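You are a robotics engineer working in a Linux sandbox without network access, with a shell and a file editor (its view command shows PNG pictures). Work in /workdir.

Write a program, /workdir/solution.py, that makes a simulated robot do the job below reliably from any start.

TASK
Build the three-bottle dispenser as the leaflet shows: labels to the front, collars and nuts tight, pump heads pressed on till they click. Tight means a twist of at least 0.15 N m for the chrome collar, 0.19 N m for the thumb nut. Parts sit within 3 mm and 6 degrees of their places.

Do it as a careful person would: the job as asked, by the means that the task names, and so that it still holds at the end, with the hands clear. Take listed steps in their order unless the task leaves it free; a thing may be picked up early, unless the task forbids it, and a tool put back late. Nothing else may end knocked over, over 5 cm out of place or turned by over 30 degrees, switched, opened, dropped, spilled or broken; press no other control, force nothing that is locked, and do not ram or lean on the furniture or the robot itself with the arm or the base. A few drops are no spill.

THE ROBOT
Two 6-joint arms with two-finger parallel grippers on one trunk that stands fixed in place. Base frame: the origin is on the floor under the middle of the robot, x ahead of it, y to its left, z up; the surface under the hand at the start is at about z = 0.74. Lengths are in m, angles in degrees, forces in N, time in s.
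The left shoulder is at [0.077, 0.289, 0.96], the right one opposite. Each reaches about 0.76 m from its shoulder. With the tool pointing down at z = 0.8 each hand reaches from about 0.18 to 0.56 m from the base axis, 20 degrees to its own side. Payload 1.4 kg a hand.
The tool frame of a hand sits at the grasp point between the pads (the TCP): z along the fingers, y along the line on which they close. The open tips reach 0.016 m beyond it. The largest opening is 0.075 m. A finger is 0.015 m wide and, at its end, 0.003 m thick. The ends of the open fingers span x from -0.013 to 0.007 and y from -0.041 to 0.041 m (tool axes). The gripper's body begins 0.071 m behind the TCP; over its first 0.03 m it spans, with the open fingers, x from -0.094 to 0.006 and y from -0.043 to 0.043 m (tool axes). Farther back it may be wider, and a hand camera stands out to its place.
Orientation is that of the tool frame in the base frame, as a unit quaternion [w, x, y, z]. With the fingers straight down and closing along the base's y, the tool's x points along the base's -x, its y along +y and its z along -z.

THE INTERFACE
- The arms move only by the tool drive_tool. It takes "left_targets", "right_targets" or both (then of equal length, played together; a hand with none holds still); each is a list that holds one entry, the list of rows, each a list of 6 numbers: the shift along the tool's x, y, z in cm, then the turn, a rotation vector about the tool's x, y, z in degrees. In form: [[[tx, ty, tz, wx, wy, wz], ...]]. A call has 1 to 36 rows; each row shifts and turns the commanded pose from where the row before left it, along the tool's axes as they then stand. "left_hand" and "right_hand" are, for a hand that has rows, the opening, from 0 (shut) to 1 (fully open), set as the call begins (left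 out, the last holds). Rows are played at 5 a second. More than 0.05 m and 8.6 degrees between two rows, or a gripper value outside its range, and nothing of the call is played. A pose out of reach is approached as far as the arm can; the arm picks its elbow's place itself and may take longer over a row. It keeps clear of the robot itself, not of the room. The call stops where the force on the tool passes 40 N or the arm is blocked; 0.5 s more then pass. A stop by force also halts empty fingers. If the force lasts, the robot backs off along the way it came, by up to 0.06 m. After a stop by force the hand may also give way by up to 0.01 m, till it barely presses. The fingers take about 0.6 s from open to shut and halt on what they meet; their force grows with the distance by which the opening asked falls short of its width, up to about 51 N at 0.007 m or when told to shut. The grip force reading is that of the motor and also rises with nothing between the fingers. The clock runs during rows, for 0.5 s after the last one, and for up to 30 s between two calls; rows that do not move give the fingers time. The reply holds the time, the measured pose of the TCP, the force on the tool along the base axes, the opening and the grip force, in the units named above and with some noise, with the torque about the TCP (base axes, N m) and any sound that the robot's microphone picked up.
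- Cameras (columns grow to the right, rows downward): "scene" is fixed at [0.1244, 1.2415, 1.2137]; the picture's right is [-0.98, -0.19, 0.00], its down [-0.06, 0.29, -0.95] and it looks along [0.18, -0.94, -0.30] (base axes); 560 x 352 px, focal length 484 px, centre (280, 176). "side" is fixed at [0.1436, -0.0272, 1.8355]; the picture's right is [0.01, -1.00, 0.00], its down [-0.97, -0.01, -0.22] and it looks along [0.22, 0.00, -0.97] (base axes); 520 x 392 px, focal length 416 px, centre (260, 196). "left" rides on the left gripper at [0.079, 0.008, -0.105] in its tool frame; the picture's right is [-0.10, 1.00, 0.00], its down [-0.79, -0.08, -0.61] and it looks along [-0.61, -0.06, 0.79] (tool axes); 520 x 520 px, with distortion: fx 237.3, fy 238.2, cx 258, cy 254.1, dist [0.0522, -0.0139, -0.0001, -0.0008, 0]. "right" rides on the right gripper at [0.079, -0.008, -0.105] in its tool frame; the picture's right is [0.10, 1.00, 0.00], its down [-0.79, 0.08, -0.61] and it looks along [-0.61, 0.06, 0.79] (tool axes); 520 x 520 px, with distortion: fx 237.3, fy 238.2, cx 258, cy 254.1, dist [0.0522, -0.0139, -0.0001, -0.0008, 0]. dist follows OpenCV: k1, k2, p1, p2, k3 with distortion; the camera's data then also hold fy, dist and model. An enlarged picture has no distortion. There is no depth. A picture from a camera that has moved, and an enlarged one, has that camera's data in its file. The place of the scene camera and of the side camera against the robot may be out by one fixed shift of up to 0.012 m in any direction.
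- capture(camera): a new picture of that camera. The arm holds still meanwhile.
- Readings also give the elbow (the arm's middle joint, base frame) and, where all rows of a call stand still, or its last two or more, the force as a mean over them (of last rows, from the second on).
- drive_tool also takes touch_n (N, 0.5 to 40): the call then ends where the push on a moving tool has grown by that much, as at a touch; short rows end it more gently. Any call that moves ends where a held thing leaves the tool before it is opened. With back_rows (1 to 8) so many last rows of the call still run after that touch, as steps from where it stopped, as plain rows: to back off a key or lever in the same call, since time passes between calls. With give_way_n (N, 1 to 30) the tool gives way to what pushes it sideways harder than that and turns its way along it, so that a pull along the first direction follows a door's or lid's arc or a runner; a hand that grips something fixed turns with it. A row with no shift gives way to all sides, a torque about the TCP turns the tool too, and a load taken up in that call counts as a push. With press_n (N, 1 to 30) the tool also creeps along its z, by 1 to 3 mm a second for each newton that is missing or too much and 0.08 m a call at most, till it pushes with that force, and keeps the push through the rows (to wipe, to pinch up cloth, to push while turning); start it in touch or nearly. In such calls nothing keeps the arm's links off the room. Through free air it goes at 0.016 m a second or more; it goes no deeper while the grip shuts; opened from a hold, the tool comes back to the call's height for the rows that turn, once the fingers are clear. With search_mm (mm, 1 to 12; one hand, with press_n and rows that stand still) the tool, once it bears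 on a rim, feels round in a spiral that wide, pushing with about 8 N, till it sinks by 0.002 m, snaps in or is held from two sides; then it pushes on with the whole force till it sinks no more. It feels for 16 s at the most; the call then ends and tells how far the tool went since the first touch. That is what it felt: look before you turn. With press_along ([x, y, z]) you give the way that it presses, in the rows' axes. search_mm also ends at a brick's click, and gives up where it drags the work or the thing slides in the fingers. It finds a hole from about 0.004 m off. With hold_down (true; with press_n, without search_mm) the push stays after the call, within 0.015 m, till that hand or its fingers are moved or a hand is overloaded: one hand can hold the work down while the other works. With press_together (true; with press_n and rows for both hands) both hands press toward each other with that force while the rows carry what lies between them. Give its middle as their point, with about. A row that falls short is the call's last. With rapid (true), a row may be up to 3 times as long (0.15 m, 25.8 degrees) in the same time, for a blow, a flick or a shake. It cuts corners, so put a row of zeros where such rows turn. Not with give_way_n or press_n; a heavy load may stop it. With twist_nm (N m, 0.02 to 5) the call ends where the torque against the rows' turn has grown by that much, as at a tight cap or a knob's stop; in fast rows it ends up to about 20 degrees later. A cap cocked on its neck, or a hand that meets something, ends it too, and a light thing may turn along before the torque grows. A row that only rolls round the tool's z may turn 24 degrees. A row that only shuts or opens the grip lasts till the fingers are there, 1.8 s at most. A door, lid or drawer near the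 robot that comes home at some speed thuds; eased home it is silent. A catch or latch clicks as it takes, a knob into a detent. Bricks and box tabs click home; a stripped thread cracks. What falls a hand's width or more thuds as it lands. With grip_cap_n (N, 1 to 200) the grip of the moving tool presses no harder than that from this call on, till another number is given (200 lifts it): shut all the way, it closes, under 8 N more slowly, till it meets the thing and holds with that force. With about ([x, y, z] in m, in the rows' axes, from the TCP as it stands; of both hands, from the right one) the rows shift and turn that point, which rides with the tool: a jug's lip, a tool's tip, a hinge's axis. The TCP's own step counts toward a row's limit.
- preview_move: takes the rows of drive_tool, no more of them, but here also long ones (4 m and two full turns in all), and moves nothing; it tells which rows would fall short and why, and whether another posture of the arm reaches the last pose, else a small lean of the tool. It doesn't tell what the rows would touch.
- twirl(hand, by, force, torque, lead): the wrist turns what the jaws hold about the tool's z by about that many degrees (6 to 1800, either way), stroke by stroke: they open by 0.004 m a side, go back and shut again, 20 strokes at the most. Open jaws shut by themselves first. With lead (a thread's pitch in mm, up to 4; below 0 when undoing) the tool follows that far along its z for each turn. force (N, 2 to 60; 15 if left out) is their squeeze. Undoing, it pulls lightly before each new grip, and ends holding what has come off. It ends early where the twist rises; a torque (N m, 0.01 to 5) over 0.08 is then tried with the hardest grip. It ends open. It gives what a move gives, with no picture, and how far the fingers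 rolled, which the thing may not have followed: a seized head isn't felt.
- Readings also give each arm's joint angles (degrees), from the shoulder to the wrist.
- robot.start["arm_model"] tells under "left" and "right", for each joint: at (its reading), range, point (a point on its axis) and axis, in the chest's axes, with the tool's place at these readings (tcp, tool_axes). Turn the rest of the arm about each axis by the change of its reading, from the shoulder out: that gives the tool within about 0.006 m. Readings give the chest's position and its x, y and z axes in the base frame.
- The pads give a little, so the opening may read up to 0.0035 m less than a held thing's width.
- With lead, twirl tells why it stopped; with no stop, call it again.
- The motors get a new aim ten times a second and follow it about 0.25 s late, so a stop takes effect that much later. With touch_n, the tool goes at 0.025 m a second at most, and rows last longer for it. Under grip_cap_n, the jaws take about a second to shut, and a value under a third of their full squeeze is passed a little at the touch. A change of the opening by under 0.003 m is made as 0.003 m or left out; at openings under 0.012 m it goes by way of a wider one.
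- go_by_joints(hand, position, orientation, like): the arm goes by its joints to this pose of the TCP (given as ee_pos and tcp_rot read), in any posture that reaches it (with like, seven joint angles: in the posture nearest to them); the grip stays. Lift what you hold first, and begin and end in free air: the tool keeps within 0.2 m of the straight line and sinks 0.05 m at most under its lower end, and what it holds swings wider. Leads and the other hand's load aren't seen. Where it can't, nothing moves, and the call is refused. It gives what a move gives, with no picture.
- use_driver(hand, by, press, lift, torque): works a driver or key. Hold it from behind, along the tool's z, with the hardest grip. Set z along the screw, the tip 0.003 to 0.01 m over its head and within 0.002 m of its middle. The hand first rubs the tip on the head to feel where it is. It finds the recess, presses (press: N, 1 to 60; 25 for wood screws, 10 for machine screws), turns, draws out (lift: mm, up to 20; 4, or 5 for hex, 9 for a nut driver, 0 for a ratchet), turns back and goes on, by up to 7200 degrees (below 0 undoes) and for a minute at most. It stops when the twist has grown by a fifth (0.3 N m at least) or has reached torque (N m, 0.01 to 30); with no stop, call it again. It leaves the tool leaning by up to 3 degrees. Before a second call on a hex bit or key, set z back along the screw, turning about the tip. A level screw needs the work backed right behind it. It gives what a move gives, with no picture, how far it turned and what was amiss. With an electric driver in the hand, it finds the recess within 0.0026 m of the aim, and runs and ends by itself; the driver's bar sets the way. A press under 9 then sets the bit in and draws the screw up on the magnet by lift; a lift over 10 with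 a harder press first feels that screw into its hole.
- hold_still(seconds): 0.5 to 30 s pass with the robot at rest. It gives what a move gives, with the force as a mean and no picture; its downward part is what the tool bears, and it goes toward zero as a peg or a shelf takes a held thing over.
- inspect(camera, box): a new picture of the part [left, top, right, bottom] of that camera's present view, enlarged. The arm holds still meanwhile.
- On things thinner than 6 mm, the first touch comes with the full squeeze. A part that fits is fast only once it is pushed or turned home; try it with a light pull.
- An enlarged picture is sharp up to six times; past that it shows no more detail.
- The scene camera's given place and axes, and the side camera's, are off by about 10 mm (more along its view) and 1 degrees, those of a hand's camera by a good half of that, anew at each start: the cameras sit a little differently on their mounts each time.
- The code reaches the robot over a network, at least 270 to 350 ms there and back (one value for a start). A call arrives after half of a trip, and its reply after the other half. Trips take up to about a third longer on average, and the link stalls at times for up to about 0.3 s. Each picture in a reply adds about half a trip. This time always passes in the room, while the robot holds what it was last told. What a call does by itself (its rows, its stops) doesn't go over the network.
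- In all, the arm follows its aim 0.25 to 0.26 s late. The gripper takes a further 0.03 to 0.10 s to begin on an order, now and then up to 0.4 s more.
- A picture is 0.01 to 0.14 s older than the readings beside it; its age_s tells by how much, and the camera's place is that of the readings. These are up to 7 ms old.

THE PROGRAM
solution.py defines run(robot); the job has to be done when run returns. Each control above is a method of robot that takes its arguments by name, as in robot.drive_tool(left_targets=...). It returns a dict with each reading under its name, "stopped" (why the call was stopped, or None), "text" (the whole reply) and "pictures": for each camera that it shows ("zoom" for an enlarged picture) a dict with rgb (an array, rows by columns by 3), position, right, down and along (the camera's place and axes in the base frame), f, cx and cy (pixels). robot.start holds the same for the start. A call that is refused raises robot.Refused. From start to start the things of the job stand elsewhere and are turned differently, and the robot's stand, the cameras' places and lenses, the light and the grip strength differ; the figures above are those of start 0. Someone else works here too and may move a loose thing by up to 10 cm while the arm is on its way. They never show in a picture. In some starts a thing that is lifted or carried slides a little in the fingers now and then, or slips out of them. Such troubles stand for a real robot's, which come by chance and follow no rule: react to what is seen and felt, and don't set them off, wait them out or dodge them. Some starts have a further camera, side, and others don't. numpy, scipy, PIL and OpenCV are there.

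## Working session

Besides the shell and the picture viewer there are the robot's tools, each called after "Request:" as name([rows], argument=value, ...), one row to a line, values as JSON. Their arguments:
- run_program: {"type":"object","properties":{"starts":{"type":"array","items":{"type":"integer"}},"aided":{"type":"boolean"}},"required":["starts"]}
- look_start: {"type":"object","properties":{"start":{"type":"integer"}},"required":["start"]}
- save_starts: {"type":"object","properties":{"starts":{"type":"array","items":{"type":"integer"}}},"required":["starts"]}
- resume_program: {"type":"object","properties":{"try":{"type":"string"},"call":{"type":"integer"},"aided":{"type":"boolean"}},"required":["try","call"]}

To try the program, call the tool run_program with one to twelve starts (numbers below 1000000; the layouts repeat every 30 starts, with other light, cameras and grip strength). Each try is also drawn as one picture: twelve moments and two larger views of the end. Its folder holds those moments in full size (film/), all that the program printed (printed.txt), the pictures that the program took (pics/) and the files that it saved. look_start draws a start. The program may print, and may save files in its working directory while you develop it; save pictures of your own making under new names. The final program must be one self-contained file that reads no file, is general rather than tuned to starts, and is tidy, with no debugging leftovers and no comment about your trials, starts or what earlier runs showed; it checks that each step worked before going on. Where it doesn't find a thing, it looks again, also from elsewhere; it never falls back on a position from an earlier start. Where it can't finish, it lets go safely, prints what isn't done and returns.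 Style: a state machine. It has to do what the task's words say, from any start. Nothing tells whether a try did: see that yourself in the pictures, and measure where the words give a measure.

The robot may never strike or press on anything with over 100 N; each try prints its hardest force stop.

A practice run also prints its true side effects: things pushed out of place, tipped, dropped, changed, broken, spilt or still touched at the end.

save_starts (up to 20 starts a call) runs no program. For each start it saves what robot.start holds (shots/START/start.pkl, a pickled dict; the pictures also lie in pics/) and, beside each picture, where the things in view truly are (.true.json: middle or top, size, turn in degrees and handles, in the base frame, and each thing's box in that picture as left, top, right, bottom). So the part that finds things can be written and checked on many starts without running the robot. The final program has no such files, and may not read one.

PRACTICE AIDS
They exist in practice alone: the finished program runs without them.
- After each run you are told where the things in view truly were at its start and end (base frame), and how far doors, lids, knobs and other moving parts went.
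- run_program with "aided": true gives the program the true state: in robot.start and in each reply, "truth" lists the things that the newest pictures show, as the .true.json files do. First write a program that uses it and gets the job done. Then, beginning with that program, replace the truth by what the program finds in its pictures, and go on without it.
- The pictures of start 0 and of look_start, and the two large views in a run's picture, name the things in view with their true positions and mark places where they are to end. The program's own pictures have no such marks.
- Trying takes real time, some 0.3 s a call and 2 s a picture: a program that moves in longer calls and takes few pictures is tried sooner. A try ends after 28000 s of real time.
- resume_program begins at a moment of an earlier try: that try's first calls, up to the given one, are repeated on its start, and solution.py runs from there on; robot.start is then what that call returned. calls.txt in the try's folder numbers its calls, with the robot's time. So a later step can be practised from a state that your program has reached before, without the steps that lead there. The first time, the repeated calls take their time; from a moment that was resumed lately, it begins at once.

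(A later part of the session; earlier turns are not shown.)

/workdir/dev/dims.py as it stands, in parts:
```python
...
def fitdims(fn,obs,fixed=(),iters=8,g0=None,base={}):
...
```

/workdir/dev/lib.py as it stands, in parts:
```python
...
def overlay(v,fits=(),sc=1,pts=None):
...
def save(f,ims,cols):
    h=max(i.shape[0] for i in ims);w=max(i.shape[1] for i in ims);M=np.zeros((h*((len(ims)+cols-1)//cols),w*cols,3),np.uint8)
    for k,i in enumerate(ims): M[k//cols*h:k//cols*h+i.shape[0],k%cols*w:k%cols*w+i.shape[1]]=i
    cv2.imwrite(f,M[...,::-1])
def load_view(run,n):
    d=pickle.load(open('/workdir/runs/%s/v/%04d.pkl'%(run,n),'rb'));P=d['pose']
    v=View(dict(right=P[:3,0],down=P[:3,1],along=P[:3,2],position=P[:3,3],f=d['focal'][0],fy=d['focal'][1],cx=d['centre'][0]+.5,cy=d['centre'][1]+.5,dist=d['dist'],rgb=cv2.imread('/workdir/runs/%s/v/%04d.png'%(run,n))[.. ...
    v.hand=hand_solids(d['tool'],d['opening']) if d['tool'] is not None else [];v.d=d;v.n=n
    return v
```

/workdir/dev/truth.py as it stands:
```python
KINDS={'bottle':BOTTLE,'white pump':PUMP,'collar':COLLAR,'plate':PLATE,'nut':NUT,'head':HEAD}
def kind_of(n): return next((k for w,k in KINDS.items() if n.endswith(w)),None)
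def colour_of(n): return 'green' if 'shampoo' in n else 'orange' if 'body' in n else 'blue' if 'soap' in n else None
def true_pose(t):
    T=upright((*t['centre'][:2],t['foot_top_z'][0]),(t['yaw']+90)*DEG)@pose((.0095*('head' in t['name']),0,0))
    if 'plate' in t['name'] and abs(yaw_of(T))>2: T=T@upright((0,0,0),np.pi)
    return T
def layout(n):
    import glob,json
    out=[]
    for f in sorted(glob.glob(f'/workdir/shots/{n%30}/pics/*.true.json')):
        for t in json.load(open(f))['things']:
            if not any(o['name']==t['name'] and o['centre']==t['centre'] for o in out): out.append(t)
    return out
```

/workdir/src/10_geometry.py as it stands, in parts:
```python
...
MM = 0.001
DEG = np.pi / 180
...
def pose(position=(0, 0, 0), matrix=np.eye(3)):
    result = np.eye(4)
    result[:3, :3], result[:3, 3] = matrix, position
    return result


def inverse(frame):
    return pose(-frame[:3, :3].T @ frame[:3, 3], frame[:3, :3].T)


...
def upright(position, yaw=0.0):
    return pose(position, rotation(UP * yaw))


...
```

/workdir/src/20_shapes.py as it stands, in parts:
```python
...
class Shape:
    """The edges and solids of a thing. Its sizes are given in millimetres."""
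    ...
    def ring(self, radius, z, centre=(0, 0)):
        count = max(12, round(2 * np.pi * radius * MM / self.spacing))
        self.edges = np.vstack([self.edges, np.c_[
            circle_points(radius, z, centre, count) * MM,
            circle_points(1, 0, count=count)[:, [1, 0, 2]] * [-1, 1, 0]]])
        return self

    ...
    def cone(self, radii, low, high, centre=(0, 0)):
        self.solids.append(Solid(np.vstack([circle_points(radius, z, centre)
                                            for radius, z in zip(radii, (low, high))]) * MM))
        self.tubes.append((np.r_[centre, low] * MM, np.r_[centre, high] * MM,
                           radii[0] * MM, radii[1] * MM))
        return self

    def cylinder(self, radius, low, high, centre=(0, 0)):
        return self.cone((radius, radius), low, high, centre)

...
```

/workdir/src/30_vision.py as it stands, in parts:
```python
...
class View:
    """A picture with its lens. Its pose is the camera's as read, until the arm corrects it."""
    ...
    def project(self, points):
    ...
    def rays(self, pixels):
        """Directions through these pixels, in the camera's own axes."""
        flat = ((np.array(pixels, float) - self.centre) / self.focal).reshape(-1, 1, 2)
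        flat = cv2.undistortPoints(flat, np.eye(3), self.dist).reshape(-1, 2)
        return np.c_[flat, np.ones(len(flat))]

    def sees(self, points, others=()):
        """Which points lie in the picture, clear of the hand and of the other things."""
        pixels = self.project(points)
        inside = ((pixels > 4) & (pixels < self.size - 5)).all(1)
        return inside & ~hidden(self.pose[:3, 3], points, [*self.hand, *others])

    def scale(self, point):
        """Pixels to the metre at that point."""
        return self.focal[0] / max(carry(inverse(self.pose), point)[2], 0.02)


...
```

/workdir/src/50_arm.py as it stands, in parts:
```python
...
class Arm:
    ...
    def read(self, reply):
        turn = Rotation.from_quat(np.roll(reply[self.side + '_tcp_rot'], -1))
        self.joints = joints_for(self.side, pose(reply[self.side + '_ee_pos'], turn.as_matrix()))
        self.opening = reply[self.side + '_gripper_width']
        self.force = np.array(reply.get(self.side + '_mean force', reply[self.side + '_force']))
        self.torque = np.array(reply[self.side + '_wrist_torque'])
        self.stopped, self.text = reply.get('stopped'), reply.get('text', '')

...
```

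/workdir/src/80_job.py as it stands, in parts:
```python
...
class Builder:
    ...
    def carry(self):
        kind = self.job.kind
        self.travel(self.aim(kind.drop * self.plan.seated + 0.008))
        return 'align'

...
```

View /workdir/pics/a.png

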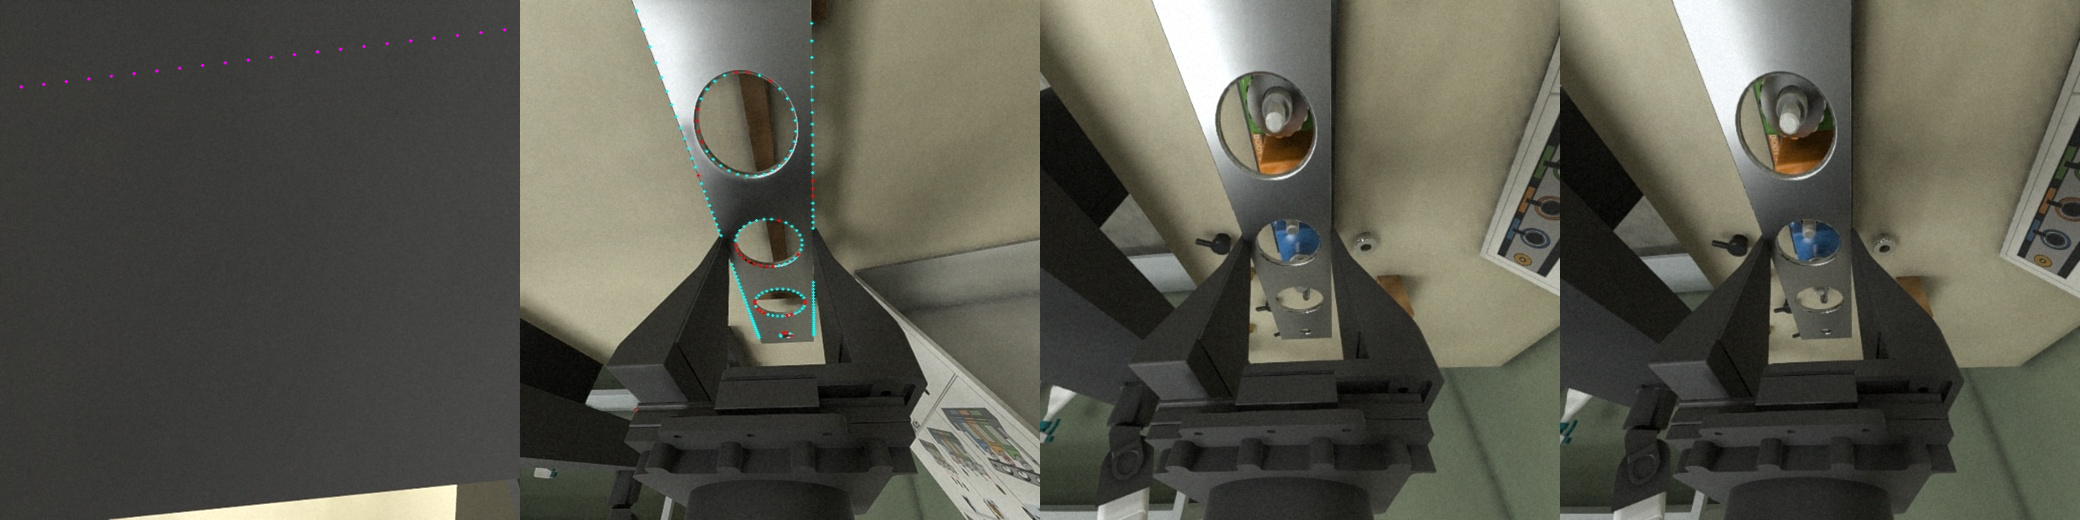

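```bash
cd /workdir && python3 - <<'E'
exec(open('dev/lib.py').read())
v=load_view('015_start0',493)
for u in ((115,519),(519,478)):
    d=v.pose[:3,:3]@v.rays([u])[0];e=v.pose[:3,3]
    print([ (z,np.round(e+d*(z-e[2])/d[2],4).tolist()) for z in (.80,.81,.82,.825,.83,.84)])
ims=[]
for n in (0,1,2,3,4,5):
    st=pickle.load(open(f'shots/{n}/start.pkl','rb'));print(n,st['chest position'],list(st['pictures']),st['pictures']['scene']['position'])
    v=View(st['pictures']['scene'])
    P=np.vstack([np.c_[np.full(60,x),np.linspace(-.43,.43,60),np.full(60,z)] for x,z in ((.165,.825),)]+[np.c_[np.linspace(-.1,.165,30),np.full(30,.43),np.full(30,.825)]])
    ims.append(overlay(v,pts=P,sc=1))
save('pics/a.png',ims,3)
E
```

```text
[(0.8, [0.2131, -0.3377, 0.8]), (0.81, [0.2046, -0.3352, 0.81]), (0.82, [0.1962, -0.3327, 0.82]), (0.825, [0.192, -0.3315, 0.825]), (0.83, [0.1878, -0.3303, 0.83]), (0.84, [0.1794, -0.3278, 0.84])]
[(0.8, [0.2128, -0.305, 0.8]), (0.81, [0.2044, -0.3062, 0.81]), (0.82, [0.196, -0.3074, 0.82]), (0.825, [0.1918, -0.308, 0.825]), (0.83, [0.1876, -0.3087, 0.83]), (0.84, [0.1792, -0.3099, 0.84])]
0 [-0.0, -0.0, 0.96] ['scene', 'right', 'left', 'side'] [0.12 1.24 1.21]
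1 [-0.0001, 0.0001, 0.9601] ['scene', 'right', 'left', 'side'] [0.15 1.26 1.23]
2 [-0.0002, -0.0, 0.96] ['scene', 'right', 'left', 'side'] [-0.46  0.74  1.42]
3 [0.0001, 0.0001, 0.9601] ['scene', 'right', 'left', 'side'] [0.28 0.93 1.13]
4 [-0.0001, -0.0001, 0.9599] ['scene', 'right', 'left', 'side'] [0.13 0.93 1.19]
5 [-0.0, 0.0001, 0.9599] ['scene', 'right', 'left', 'side'] [-0.07  0.86  1.12]
```

View /workdir/pics/a.png

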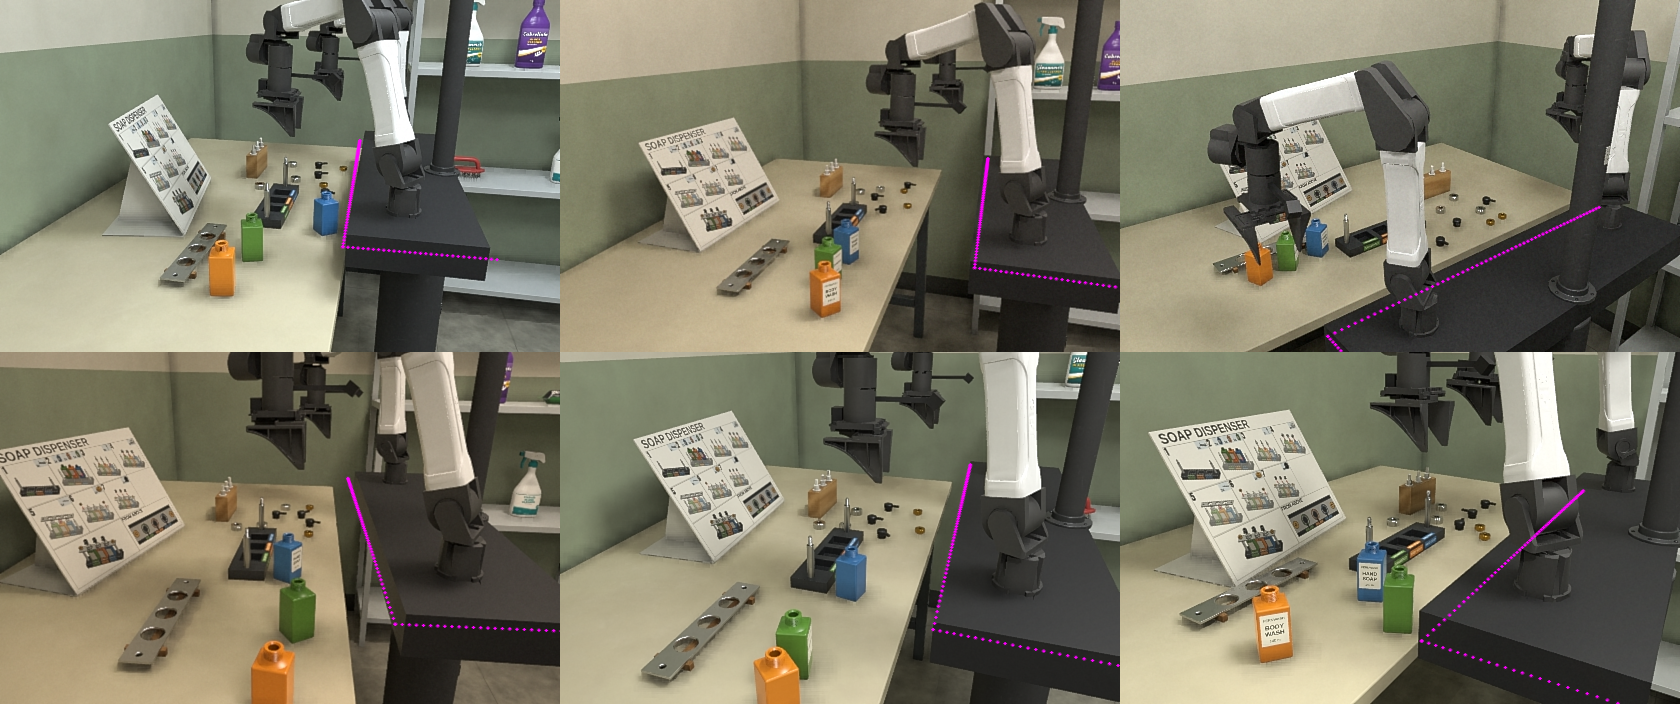

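```bash
cd /workdir && python3 - <<'E'
exec(open('dev/lib.py').read())
C={0:(347,246),1:(415,265),2:(205,328),3:(394,271),4:(375,276),5:(299,261)}
A=np.zeros((3,3));b=np.zeros(3);R=[]
for n,u in C.items():
    v=View(pickle.load(open(f'shots/{n}/start.pkl','rb'))['pictures']['scene']);d=v.pose[:3,:3]@v.rays([u])[0];d/=np.linalg.norm(d);e=v.pose[:3,3];M=np.eye(3)-np.outer(d,d);A+=M;b+=M@e;R.append((M,e,d))
p=np.linalg.solve(A,b);print(p*1e3,[np.round(M@(p-e)*1e3) for M,e,d in R])
for M,e,d in R: print([np.round((e+d*(y-e[1])/d[1])*1e3).tolist() for y in (.40,.42,.44)])
import os
ims=[]
for n in (0,2,5,6,7,8,9,10,11):
    st=pickle.load(open(f'shots/{n}/start.pkl','rb'))
    v=View(st['pictures']['scene'])
    P=np.vstack([np.c_[np.full(60,p[0]),np.linspace(-p[1],p[1],60),np.full(60,p[2])]]+[np.c_[np.linspace(-.1,p[0],30),np.full(30,p[1]),np.full(30,p[2])]])
    ims.append(overlay(v,pts=P,sc=1))
save('pics/a.png',ims,3)
E
```

```text
[164.42 435.75 838.25] [array([ 8., -3.,  8.]), array([ 1., -2.,  5.]), array([-2.,  3., -4.]), array([-4., -3.,  7.]), array([ 3., -3.,  4.]), array([ -6.,   9., -19.])]
[[158.0, 400.0, 812.0], [157.0, 420.0, 821.0], [156.0, 440.0, 831.0]]
[[164.0, 400.0, 815.0], [164.0, 420.0, 825.0], [164.0, 440.0, 834.0]]
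[[232.0, 400.0, 782.0], [192.0, 420.0, 819.0], [152.0, 440.0, 857.0]]
[[159.0, 400.0, 808.0], [164.0, 420.0, 820.0], [168.0, 440.0, 832.0]]
[[164.0, 400.0, 806.0], [163.0, 420.0, 820.0], [161.0, 440.0, 835.0]]
[[185.0, 400.0, 841.0], [174.0, 420.0, 853.0], [163.0, 440.0, 865.0]]
```

View /workdir/pics/a.png

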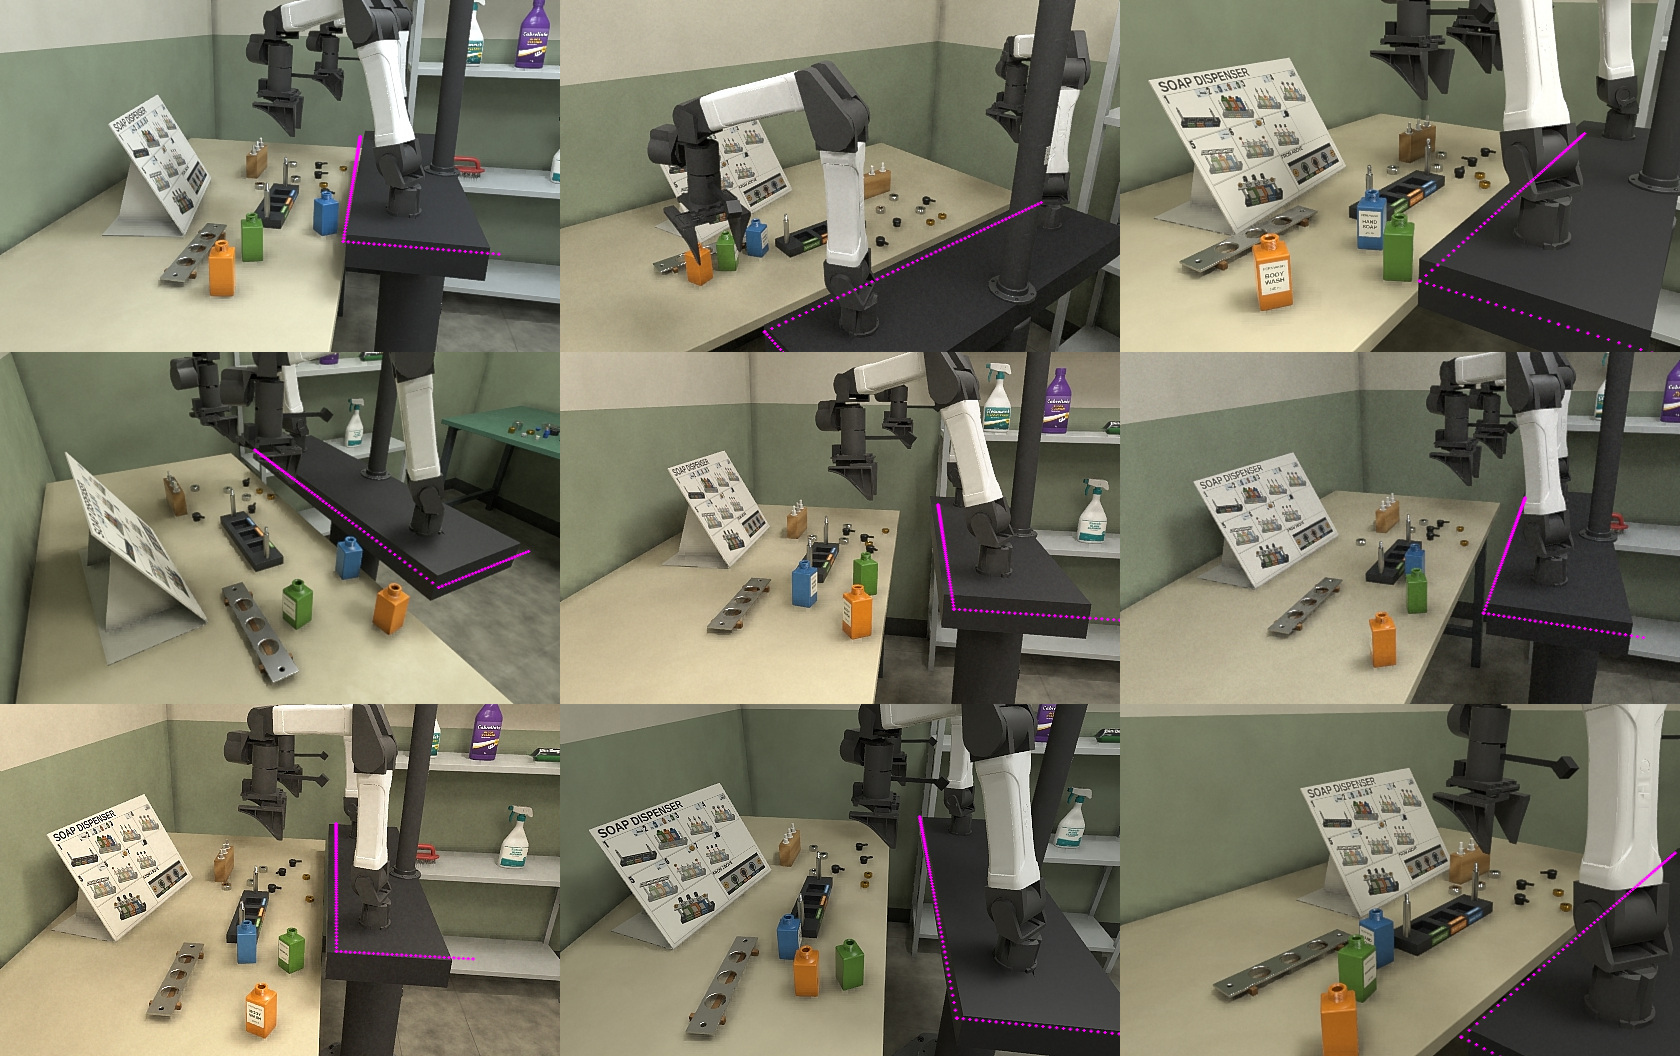

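```bash
cd /workdir && python3 - <<'E'
exec(open('dev/lib.py').read())
import os
ims=[];c=[]
for R in ('006_start0','011_start0','012_start0','015_start0'):
  for f in sorted(glob.glob(f'runs/{R}/v/*.pkl')):
    n=int(f[-8:-4])
    try:v=load_view(R,n)
    except Exception: continue
    P=np.c_[np.full(90,.17),np.linspace(-.43,.43,90),np.full(90,.851)]
    s=v.sees(P)&(carry(inverse(v.pose),P)[:,2]>.02)
    if s.sum()>15: c.append((R,n,s.sum(),v.pose[:3,3]))
print(len(c))
c.sort(key=lambda x:x[3][0])
for R,n,s,p in c[::max(1,len(c)//8)][:8]:
    print(R,n,s,p);v=load_view(R,n)
    P=np.c_[np.full(60,.17),np.linspace(-.43,.43,60),np.full(60,.851)]
    ims.append(overlay(v,pts=P[carry(inverse(v.pose),P)[:,2]>.02]))
save('pics/a.png',ims,4)
E
```

```text
20
006_start0 37 52 [ 0.21 -0.17  0.95]
006_start0 19 27 [0.28 0.27 0.97]
011_start0 184 21 [ 0.32 -0.06  1.01]
006_start0 34 50 [ 0.33 -0.15  1.03]
015_start0 424 18 [0.36 0.27 0.95]
015_start0 418 18 [0.36 0.28 0.95]
006_start0 134 19 [0.36 0.09 0.98]
006_start0 15 18 [0.39 0.12 1.07]
```

View /workdir/pics/a.png

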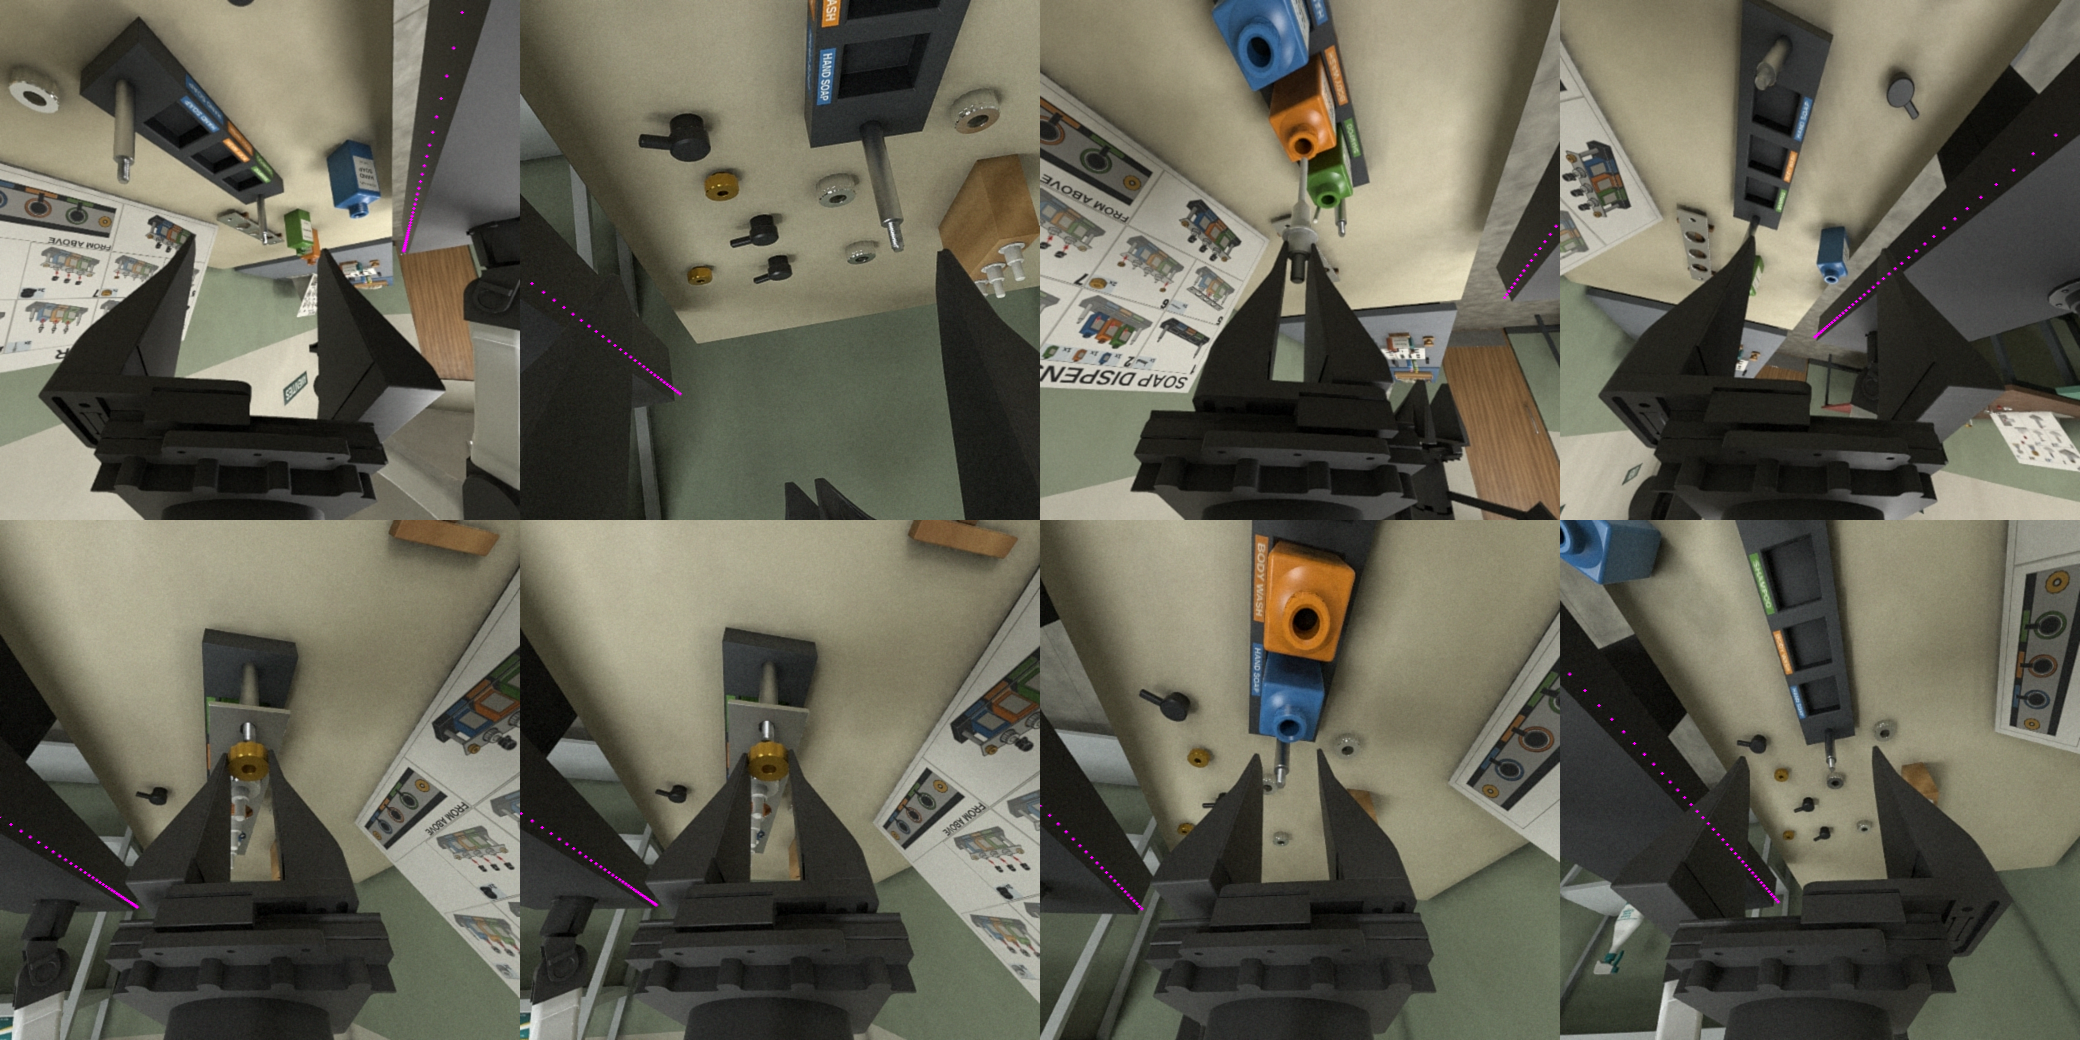

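```bash
cd /workdir && python3 - <<'E'
exec(open('dev/lib.py').read())
A=[];b=[]
for R,n,us in (('015_start0',493,((115,519),(519,478))),('006_start0',34,((519,150),(440,208))),('006_start0',37,((480,20),(440,140))),('015_start0',424,((0,312),(100,370)))):
    v=load_view(R,n)
    for u in us:
        d=v.pose[:3,:3]@v.rays([u])[0];e=v.pose[:3,3];nrm=np.array([d[2],-d[0]]);nrm/=np.linalg.norm(nrm);A.append(nrm);b.append(nrm@e[[0,2]])
p=np.linalg.lstsq(np.array(A),np.array(b),rcond=None)[0];print(p*1e3,(np.array(A)@p-b)*1e3)
E
```

```text
[163.29 860.02] [-0.61 -0.69 -6.17 -6.24  3.66  4.65  2.44  2.51]
```

```bash
cd /workdir && sed -i 's/^DECK = .*/DECK = Shape(5).block((-200, 168), (-445, 445), (800, 864))/' src/20_shapes.py && sed -i "s/^NUT = .*/NUT = Kind('nut', nut_shape(), 25.8, 4, 25, 96, 15)/" src/60_world.py && grep -h " pump q" runs/011_start0/dev.log runs/012_start0/dev.log | cut -c1-170 | head -40
```

```text
  v158 pump q0.68 n56 sh0.72 d [-0.1  0.1 -0.4 -0.6  0.4 -0. ] at [ -4.5  62.8 123.3] tilt0.8 yaw1.0 vs truth [2.5 6.8 1.3] yaw 0 (tilt 17)
  v162 pump q0.71 n55 sh0.68 d [ 0.8  1.6  1.3 -1.2  1.  -0.2] at [ -1.1  64.1 110. ] tilt1.4 yaw-0.4 vs truth [1.9 7.1 3. ] yaw 0 (tilt 16)
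  v165 pump q0.64 n49 sh0.67 d [ 1.   1.3 -0.8  0.3 -0.1 -0. ] at [ 6.2 72.3 82.1] tilt2.4 yaw-0.4 vs truth [ 8.2 14.3  1.1] yaw 0 (tilt 21)
  v170 pump q0.32 n36 sh1.00 d [-2.   0.2 -2.  -0.1 -0.2  0. ] at [ 4.2 72.5 80.1] tilt2.5 yaw-0.4 
  v172 pump q1.00 n115 sh1.00 d [1.  2.4 0.9 0.  0.  0. ] at [ 131.  -249.6    6.9] tilt0.0 yaw0.0 vs truth [1.  1.4 0.9] yaw 0 (tilt 0)
  v175 pump q0.92 n104 sh0.98 d [ 0.3  0.8 -0.4  0.   0.   0. ] at [ 131.3 -248.8    6.6] tilt0.0 yaw0.0 vs truth [1.3 2.2 0.6] yaw 0 (tilt 0)
  v180 pump q0.96 n69 sh0.63 d [-0.5 -1.7  0.2  0.4  0.  -0.1] at [ 132.7 -250.2    6.8] tilt0.4 yaw-0.1 vs truth [1.7 0.8 0.8] yaw 0 (tilt 0)
  v182 pump q0.91 n71 sh0.68 d [-0.  -0.3  0.2  0.4 -0.  -0. ] at [ 132.6 -249.9   82.8] tilt0.7 yaw-0.3 vs truth [1.6 1.1 1.8] yaw 0 (tilt 0)
  v185 pump q0.84 n66 sh0.69 d [ 0.   0.1 -0.4 -0.3  0.3 -0.1] at [ -2.6  -0.8 120.4] tilt1.3 yaw-15.1 vs truth [-0.6 -0.8  1.4] yaw 0 (tilt 2)
  v187 pump q0.89 n70 sh0.69 d [-0.  -0.1  0.1  0.2 -0.2  0.1] at [ -0.1  -0.5 108.1] tilt0.4 yaw-15.1 vs truth [-1.1  0.5  1.1] yaw 0 (tilt 1)
  v192 pump q0.90 n71 sh0.69 d [-0.  -0.2  0.1  0.3 -0.2  0. ] at [-1.5  2.  35.2] tilt0.4 yaw-14.8 vs truth [-0.5  1.  -0.8] yaw 0 (tilt 0)
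  v197 pump q0.96 n110 sh1.00 d [ 1.1 -0.3  1.3  0.1  0.1  0. ] at [-0.3  1.7 36.6] tilt0.4 yaw-14.8 vs truth [0.7 0.7 0.6] yaw 0 (tilt 0)
  v199 pump q0.99 n113 sh1.00 d [1.2 2.3 1.5 0.  0.  0. ] at [ 131.2 -297.7    7.5] tilt0.0 yaw0.0 vs truth [2.2 1.3 1.5] yaw 0 (tilt 0)
  v202 pump q0.95 n109 sh1.00 d [ 0.1  0.4 -0.2  0.   0.   0. ] at [ 131.2 -297.3    7.3] tilt0.0 yaw0.0 vs truth [2.2 1.7 1.3] yaw 0 (tilt 0)
  v207 pump q0.96 n73 sh0.66 d [ 0.  -1.9  0.5  0.1  0.3 -0.3] at [ 132.3 -298.9    7.7] tilt0.3 yaw-0.1 vs truth [1.3 0.1 1.7] yaw 0 (tilt 1)
  v209 pump q0.99 n76 sh0.67 d [-0.  -0.2  0.2  0.2  0.  -0. ] at [ 131.5 -298.7   83.2] tilt0.9 yaw-0.2 vs truth [0.5 0.3 3.2] yaw 0 (tilt 1)
  v212 pump q0.95 n70 sh0.64 d [-0.1  0.1  0.7 -0.2  0.   0.1] at [ -2.1 -62.2 120.7] tilt0.6 yaw-44.2 vs truth [-0.1 -0.2  0.7] yaw 0 (tilt 1)
  v215 pump q0.95 n70 sh0.64 d [-0. -0.  0. -0. -0.  0.] at [ -0.6 -63.2 108.5] tilt0.1 yaw-45.1 vs truth [ 1.4 -0.2  0.5] yaw 0 (tilt 0)
  v220 pump q0.95 n72 sh0.66 d [-0.  -0.   0.1  0.1 -0.2  0.1] at [  2.1 -63.6  35.6] tilt0.4 yaw-45.0 vs truth [ 2.1 -0.6 -0.4] yaw 0 (tilt 0)
  v225 pump q0.99 n114 sh1.00 d [-1.2  0.3  0.6 -0.   0.   0. ] at [  0.8 -63.3  36.2] tilt0.3 yaw-45.0 vs truth [ 0.8 -0.3  0.2] yaw 0 (tilt 0)
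  v153 pump q0.88 n153 sh0.84 d [ 0.1  0.4  1.  -0.5  0.2  0. ] at [ -4.5  62.1 122.9] tilt1.1 yaw0.9 vs truth [-0.5 -0.9  1.9] yaw 0 (tilt 1)
  v156 pump q0.89 n154 sh0.83 d [-0.1 -0.1  0.1  0.  -0.   0. ] at [ -0.6  63.6 107.9] tilt0.1 yaw-0.1 vs truth [ 0.4 -0.4  1.9] yaw 0 (tilt 0)
  v161 pump q0.89 n75 sh0.40 d [-0.7 -1.6  0.2 -1.   0.3  0.2] at [-1.  60.2 37.2] tilt1.0 yaw0.1 vs truth [-1.  -2.8  1.2] yaw 0 (tilt 0)
  v165 pump q0.90 n103 sh0.56 d [ 0.1 -0.6  1.6  0.3 -0.2  0. ] at [-0.9 59.7 38.8] tilt0.7 yaw0.1 vs truth [-0.9 -3.3  2.8] yaw 0 (tilt 0)
  v167 pump q0.89 n102 sh0.57 d [1.8 2.1 2.5 0.  0.  0. ] at [ 131.8 -249.9    8.5] tilt0.0 yaw0.0 vs truth [1.8 2.1 2.5] yaw 0 (tilt 0)
  v172 pump q0.91 n103 sh0.55 d [ 0.2 -2.   0.6  0.   0.   0. ] at [ 132.  -251.9    9.1] tilt0.0 yaw0.0 vs truth [2.  0.1 3.1] yaw 0 (tilt 0)
  v177 pump q0.83 n57 sh0.33 d [-0.4 -1.3 -0.1 -1.1 -0.8  0.9] at [ 133.5 -254.8    9. ] tilt1.4 yaw1.0 vs truth [ 2.5 -2.8  3. ] yaw 0 (tilt 1)
  v179 pump q0.91 n148 sh0.79 d [ 0.2  1.2 -0.   2.4 -0.4 -0.2] at [ 133.5 -248.6   85.8] tilt1.5 yaw0.9 vs truth [2.5 3.4 3.8] yaw 0 (tilt 0)
  v182 pump q0.87 n141 sh0.79 d [ 0.3  0.3 -0.4 -0.6  0.6  0. ] at [ -4.5  -2.8 119.6] tilt1.3 yaw-29.3 vs truth [-0.5 -0.8  1.6] yaw 0 (tilt 2)
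  v186 pump q0.87 n143 sh0.80 d [ 0.   0.  -0.1 -0.7  0.6  0. ] at [ -2.2  -1.5 108.8] tilt0.8 yaw-30.1 vs truth [-1.2  0.5  0.8] yaw 0 (tilt 1)
  v190 pump q0.89 n64 sh0.35 d [-0.1 -0.1  0.1  1.  -0.7 -0.2] at [ 0.1  3.4 38.2] tilt1.7 yaw-30.2 vs truth [0.1 3.4 0.2] yaw 0 (tilt 1)
  v194 pump q0.89 n102 sh0.57 d [-0.5 -2.9  0.4 -0.  -0.   0. ] at [-0.4  0.5 38.6] tilt1.7 yaw-30.2 vs truth [-0.4  0.5  2.6] yaw 0 (tilt 0)
  v196 pump q0.92 n106 sh0.57 d [1.9 1.  2.9 0.  0.  0. ] at [ 131.9 -299.     8.9] tilt0.0 yaw0.0 vs truth [1.9 1.  2.9] yaw 0 (tilt 0)
  v201 pump q0.94 n108 sh0.56 d [ 0.2 -0.6  1.6  0.   0.   0. ] at [ 132.1 -299.6   10.4] tilt0.0 yaw0.0 vs truth [2.1 0.4 4.4] yaw 0 (tilt 0)
  v205 pump q0.89 n70 sh0.38 d [-0.1 -0.7 -0.4 -1.2  0.1  0.2] at [ 132.4 -301.7   10. ] tilt1.2 yaw0.1 vs truth [ 2.4 -1.7  4. ] yaw 0 (tilt 0)
  v207 pump q0.93 n156 sh0.82 d [ 0.2  1.3 -0.2  1.  -0.2 -0.1] at [ 133.7 -298.5   88.5] tilt0.2 yaw-0.0 vs truth [1.7 1.5 3.5] yaw 0 (tilt 0)
  v210 pump q0.85 n142 sh0.82 d [-0.   0.   0.4 -0.1  0.2  0. ] at [ -2.4 -62.5 121.1] tilt1.0 yaw-59.3 vs truth [-0.4 -0.5  1.1] yaw 0 (tilt 1)
  v212 pump q0.85 n142 sh0.82 d [ 0.  0.  0.  0.  0. -0.] at [ -0.3 -62.7 108.1] tilt0.1 yaw-60.0 vs truth [-0.3  0.3  1.1] yaw 0 (tilt 0)
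  v217 pump q0.84 n66 sh0.38 d [-1.1 -0.4  0.  -0.5  1.9 -0. ] at [ -2.3 -65.   36. ] tilt1.8 yaw-60.2 vs truth [-2.3 -2.   0. ] yaw 0 (tilt 0)
  v221 pump q0.97 n111 sh0.57 d [-0.3  0.7  1.1  0.3 -0.2  0. ] at [ -2.6 -64.3  37.1] tilt1.5 yaw-60.2 vs truth [-2.6 -1.3  1.1] yaw 0 (tilt 0)
```

```bash
cd /workdir/dev && cat > t7.py <<'E'
from dims import *
exec(open('truth.py').read())
def pump(tr=2.65,t0=0,c0=40,c1=46.3,br=6.1,fr=11,f0=68,f1=69.2,ur=6.8,u1=81.2,sr=4,s1=96):
    s=Shape(1.5).cylinder(tr,t0,c0).ring(tr,t0).cone((tr,br),c0,c1).cylinder(br,c1,f0)
    s.cylinder(fr,f0,f1).ring(fr,f1).cylinder(ur,f1,u1).ring(ur,u1)
    return s.cylinder(sr,u1,s1).ring(sr,s1)
obs=[]
for R,ns in (('011_start0',(172,175,197,199,202,225)),('012_start0',(165,167,172,194,196,201,221))):
  for n in ns:
    v=load_view(R,n);T=v.d['fits'][0]['pose']
    t=min((true_pose(t) for t in v.d['truth'] if t['name']=='white pump'),key=lambda P:np.linalg.norm(P[:3,3]-T[:3,3]))
    obs.append((v,upright(t[:3,3]),np.r_[2*MM,2*MM,.4*MM,.3*DEG,.3*DEG,0]))
fits=fitdims(pump,obs,fixed=('t0','tr','c0','c1','br'))
def crop(f):
    u=f.view.project(carry(f.pose,[(0,0,.083)]))[0];im=overlay(f.view,[f],sc=2);r=int(f.view.scale(f.pose[:3,3]+[0,0,.08])*.022*2);u=(u*2).astype(int)
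    a=lambda im:cv2.resize(cv2.getRectSubPix(im,(2*r,2*r),tuple(map(float,u))),(400,400),interpolation=cv2.INTER_CUBIC)
    return np.vstack([a(overlay(f.view,sc=2)),a(im)])
save('../pics/a.png',[crop(fits[i]) for i in (0,2,5,6,8)],5)
E
python3 t7.py
```

```text
pump {'tr': 2.65, 't0': 0.0, 'c0': 40.0, 'c1': 46.3, 'br': 6.1, 'fr': 11.15, 'f0': 68.0, 'f1': 69.02, 'ur': 7.08, 'u1': 81.55, 'sr': 4.06, 's1': 96.77} sd [0.02 1.5  0.1  0.02 0.1  0.02 0.1 ]
   q0.82 [ 1.52  2.74  0.06 -0.08 -0.21  0.  ]
   q0.87 [ 1.84  3.44  0.21 -0.1  -0.22  0.  ]
   q0.87 [ 1.04  1.36 -0.08 -0.02 -0.03  0.  ]
   q0.75 [ 2.31  2.64  0.27 -0.1  -0.16  0.  ]
   q0.70 [ 2.23  2.45  0.06 -0.06 -0.06  0.  ]
   q0.88 [ 1.41  0.24 -0.38  0.11 -0.08  0.  ]
   q0.65 [ 0.83  0.49  0.33  0.03 -0.07  0.  ]
```

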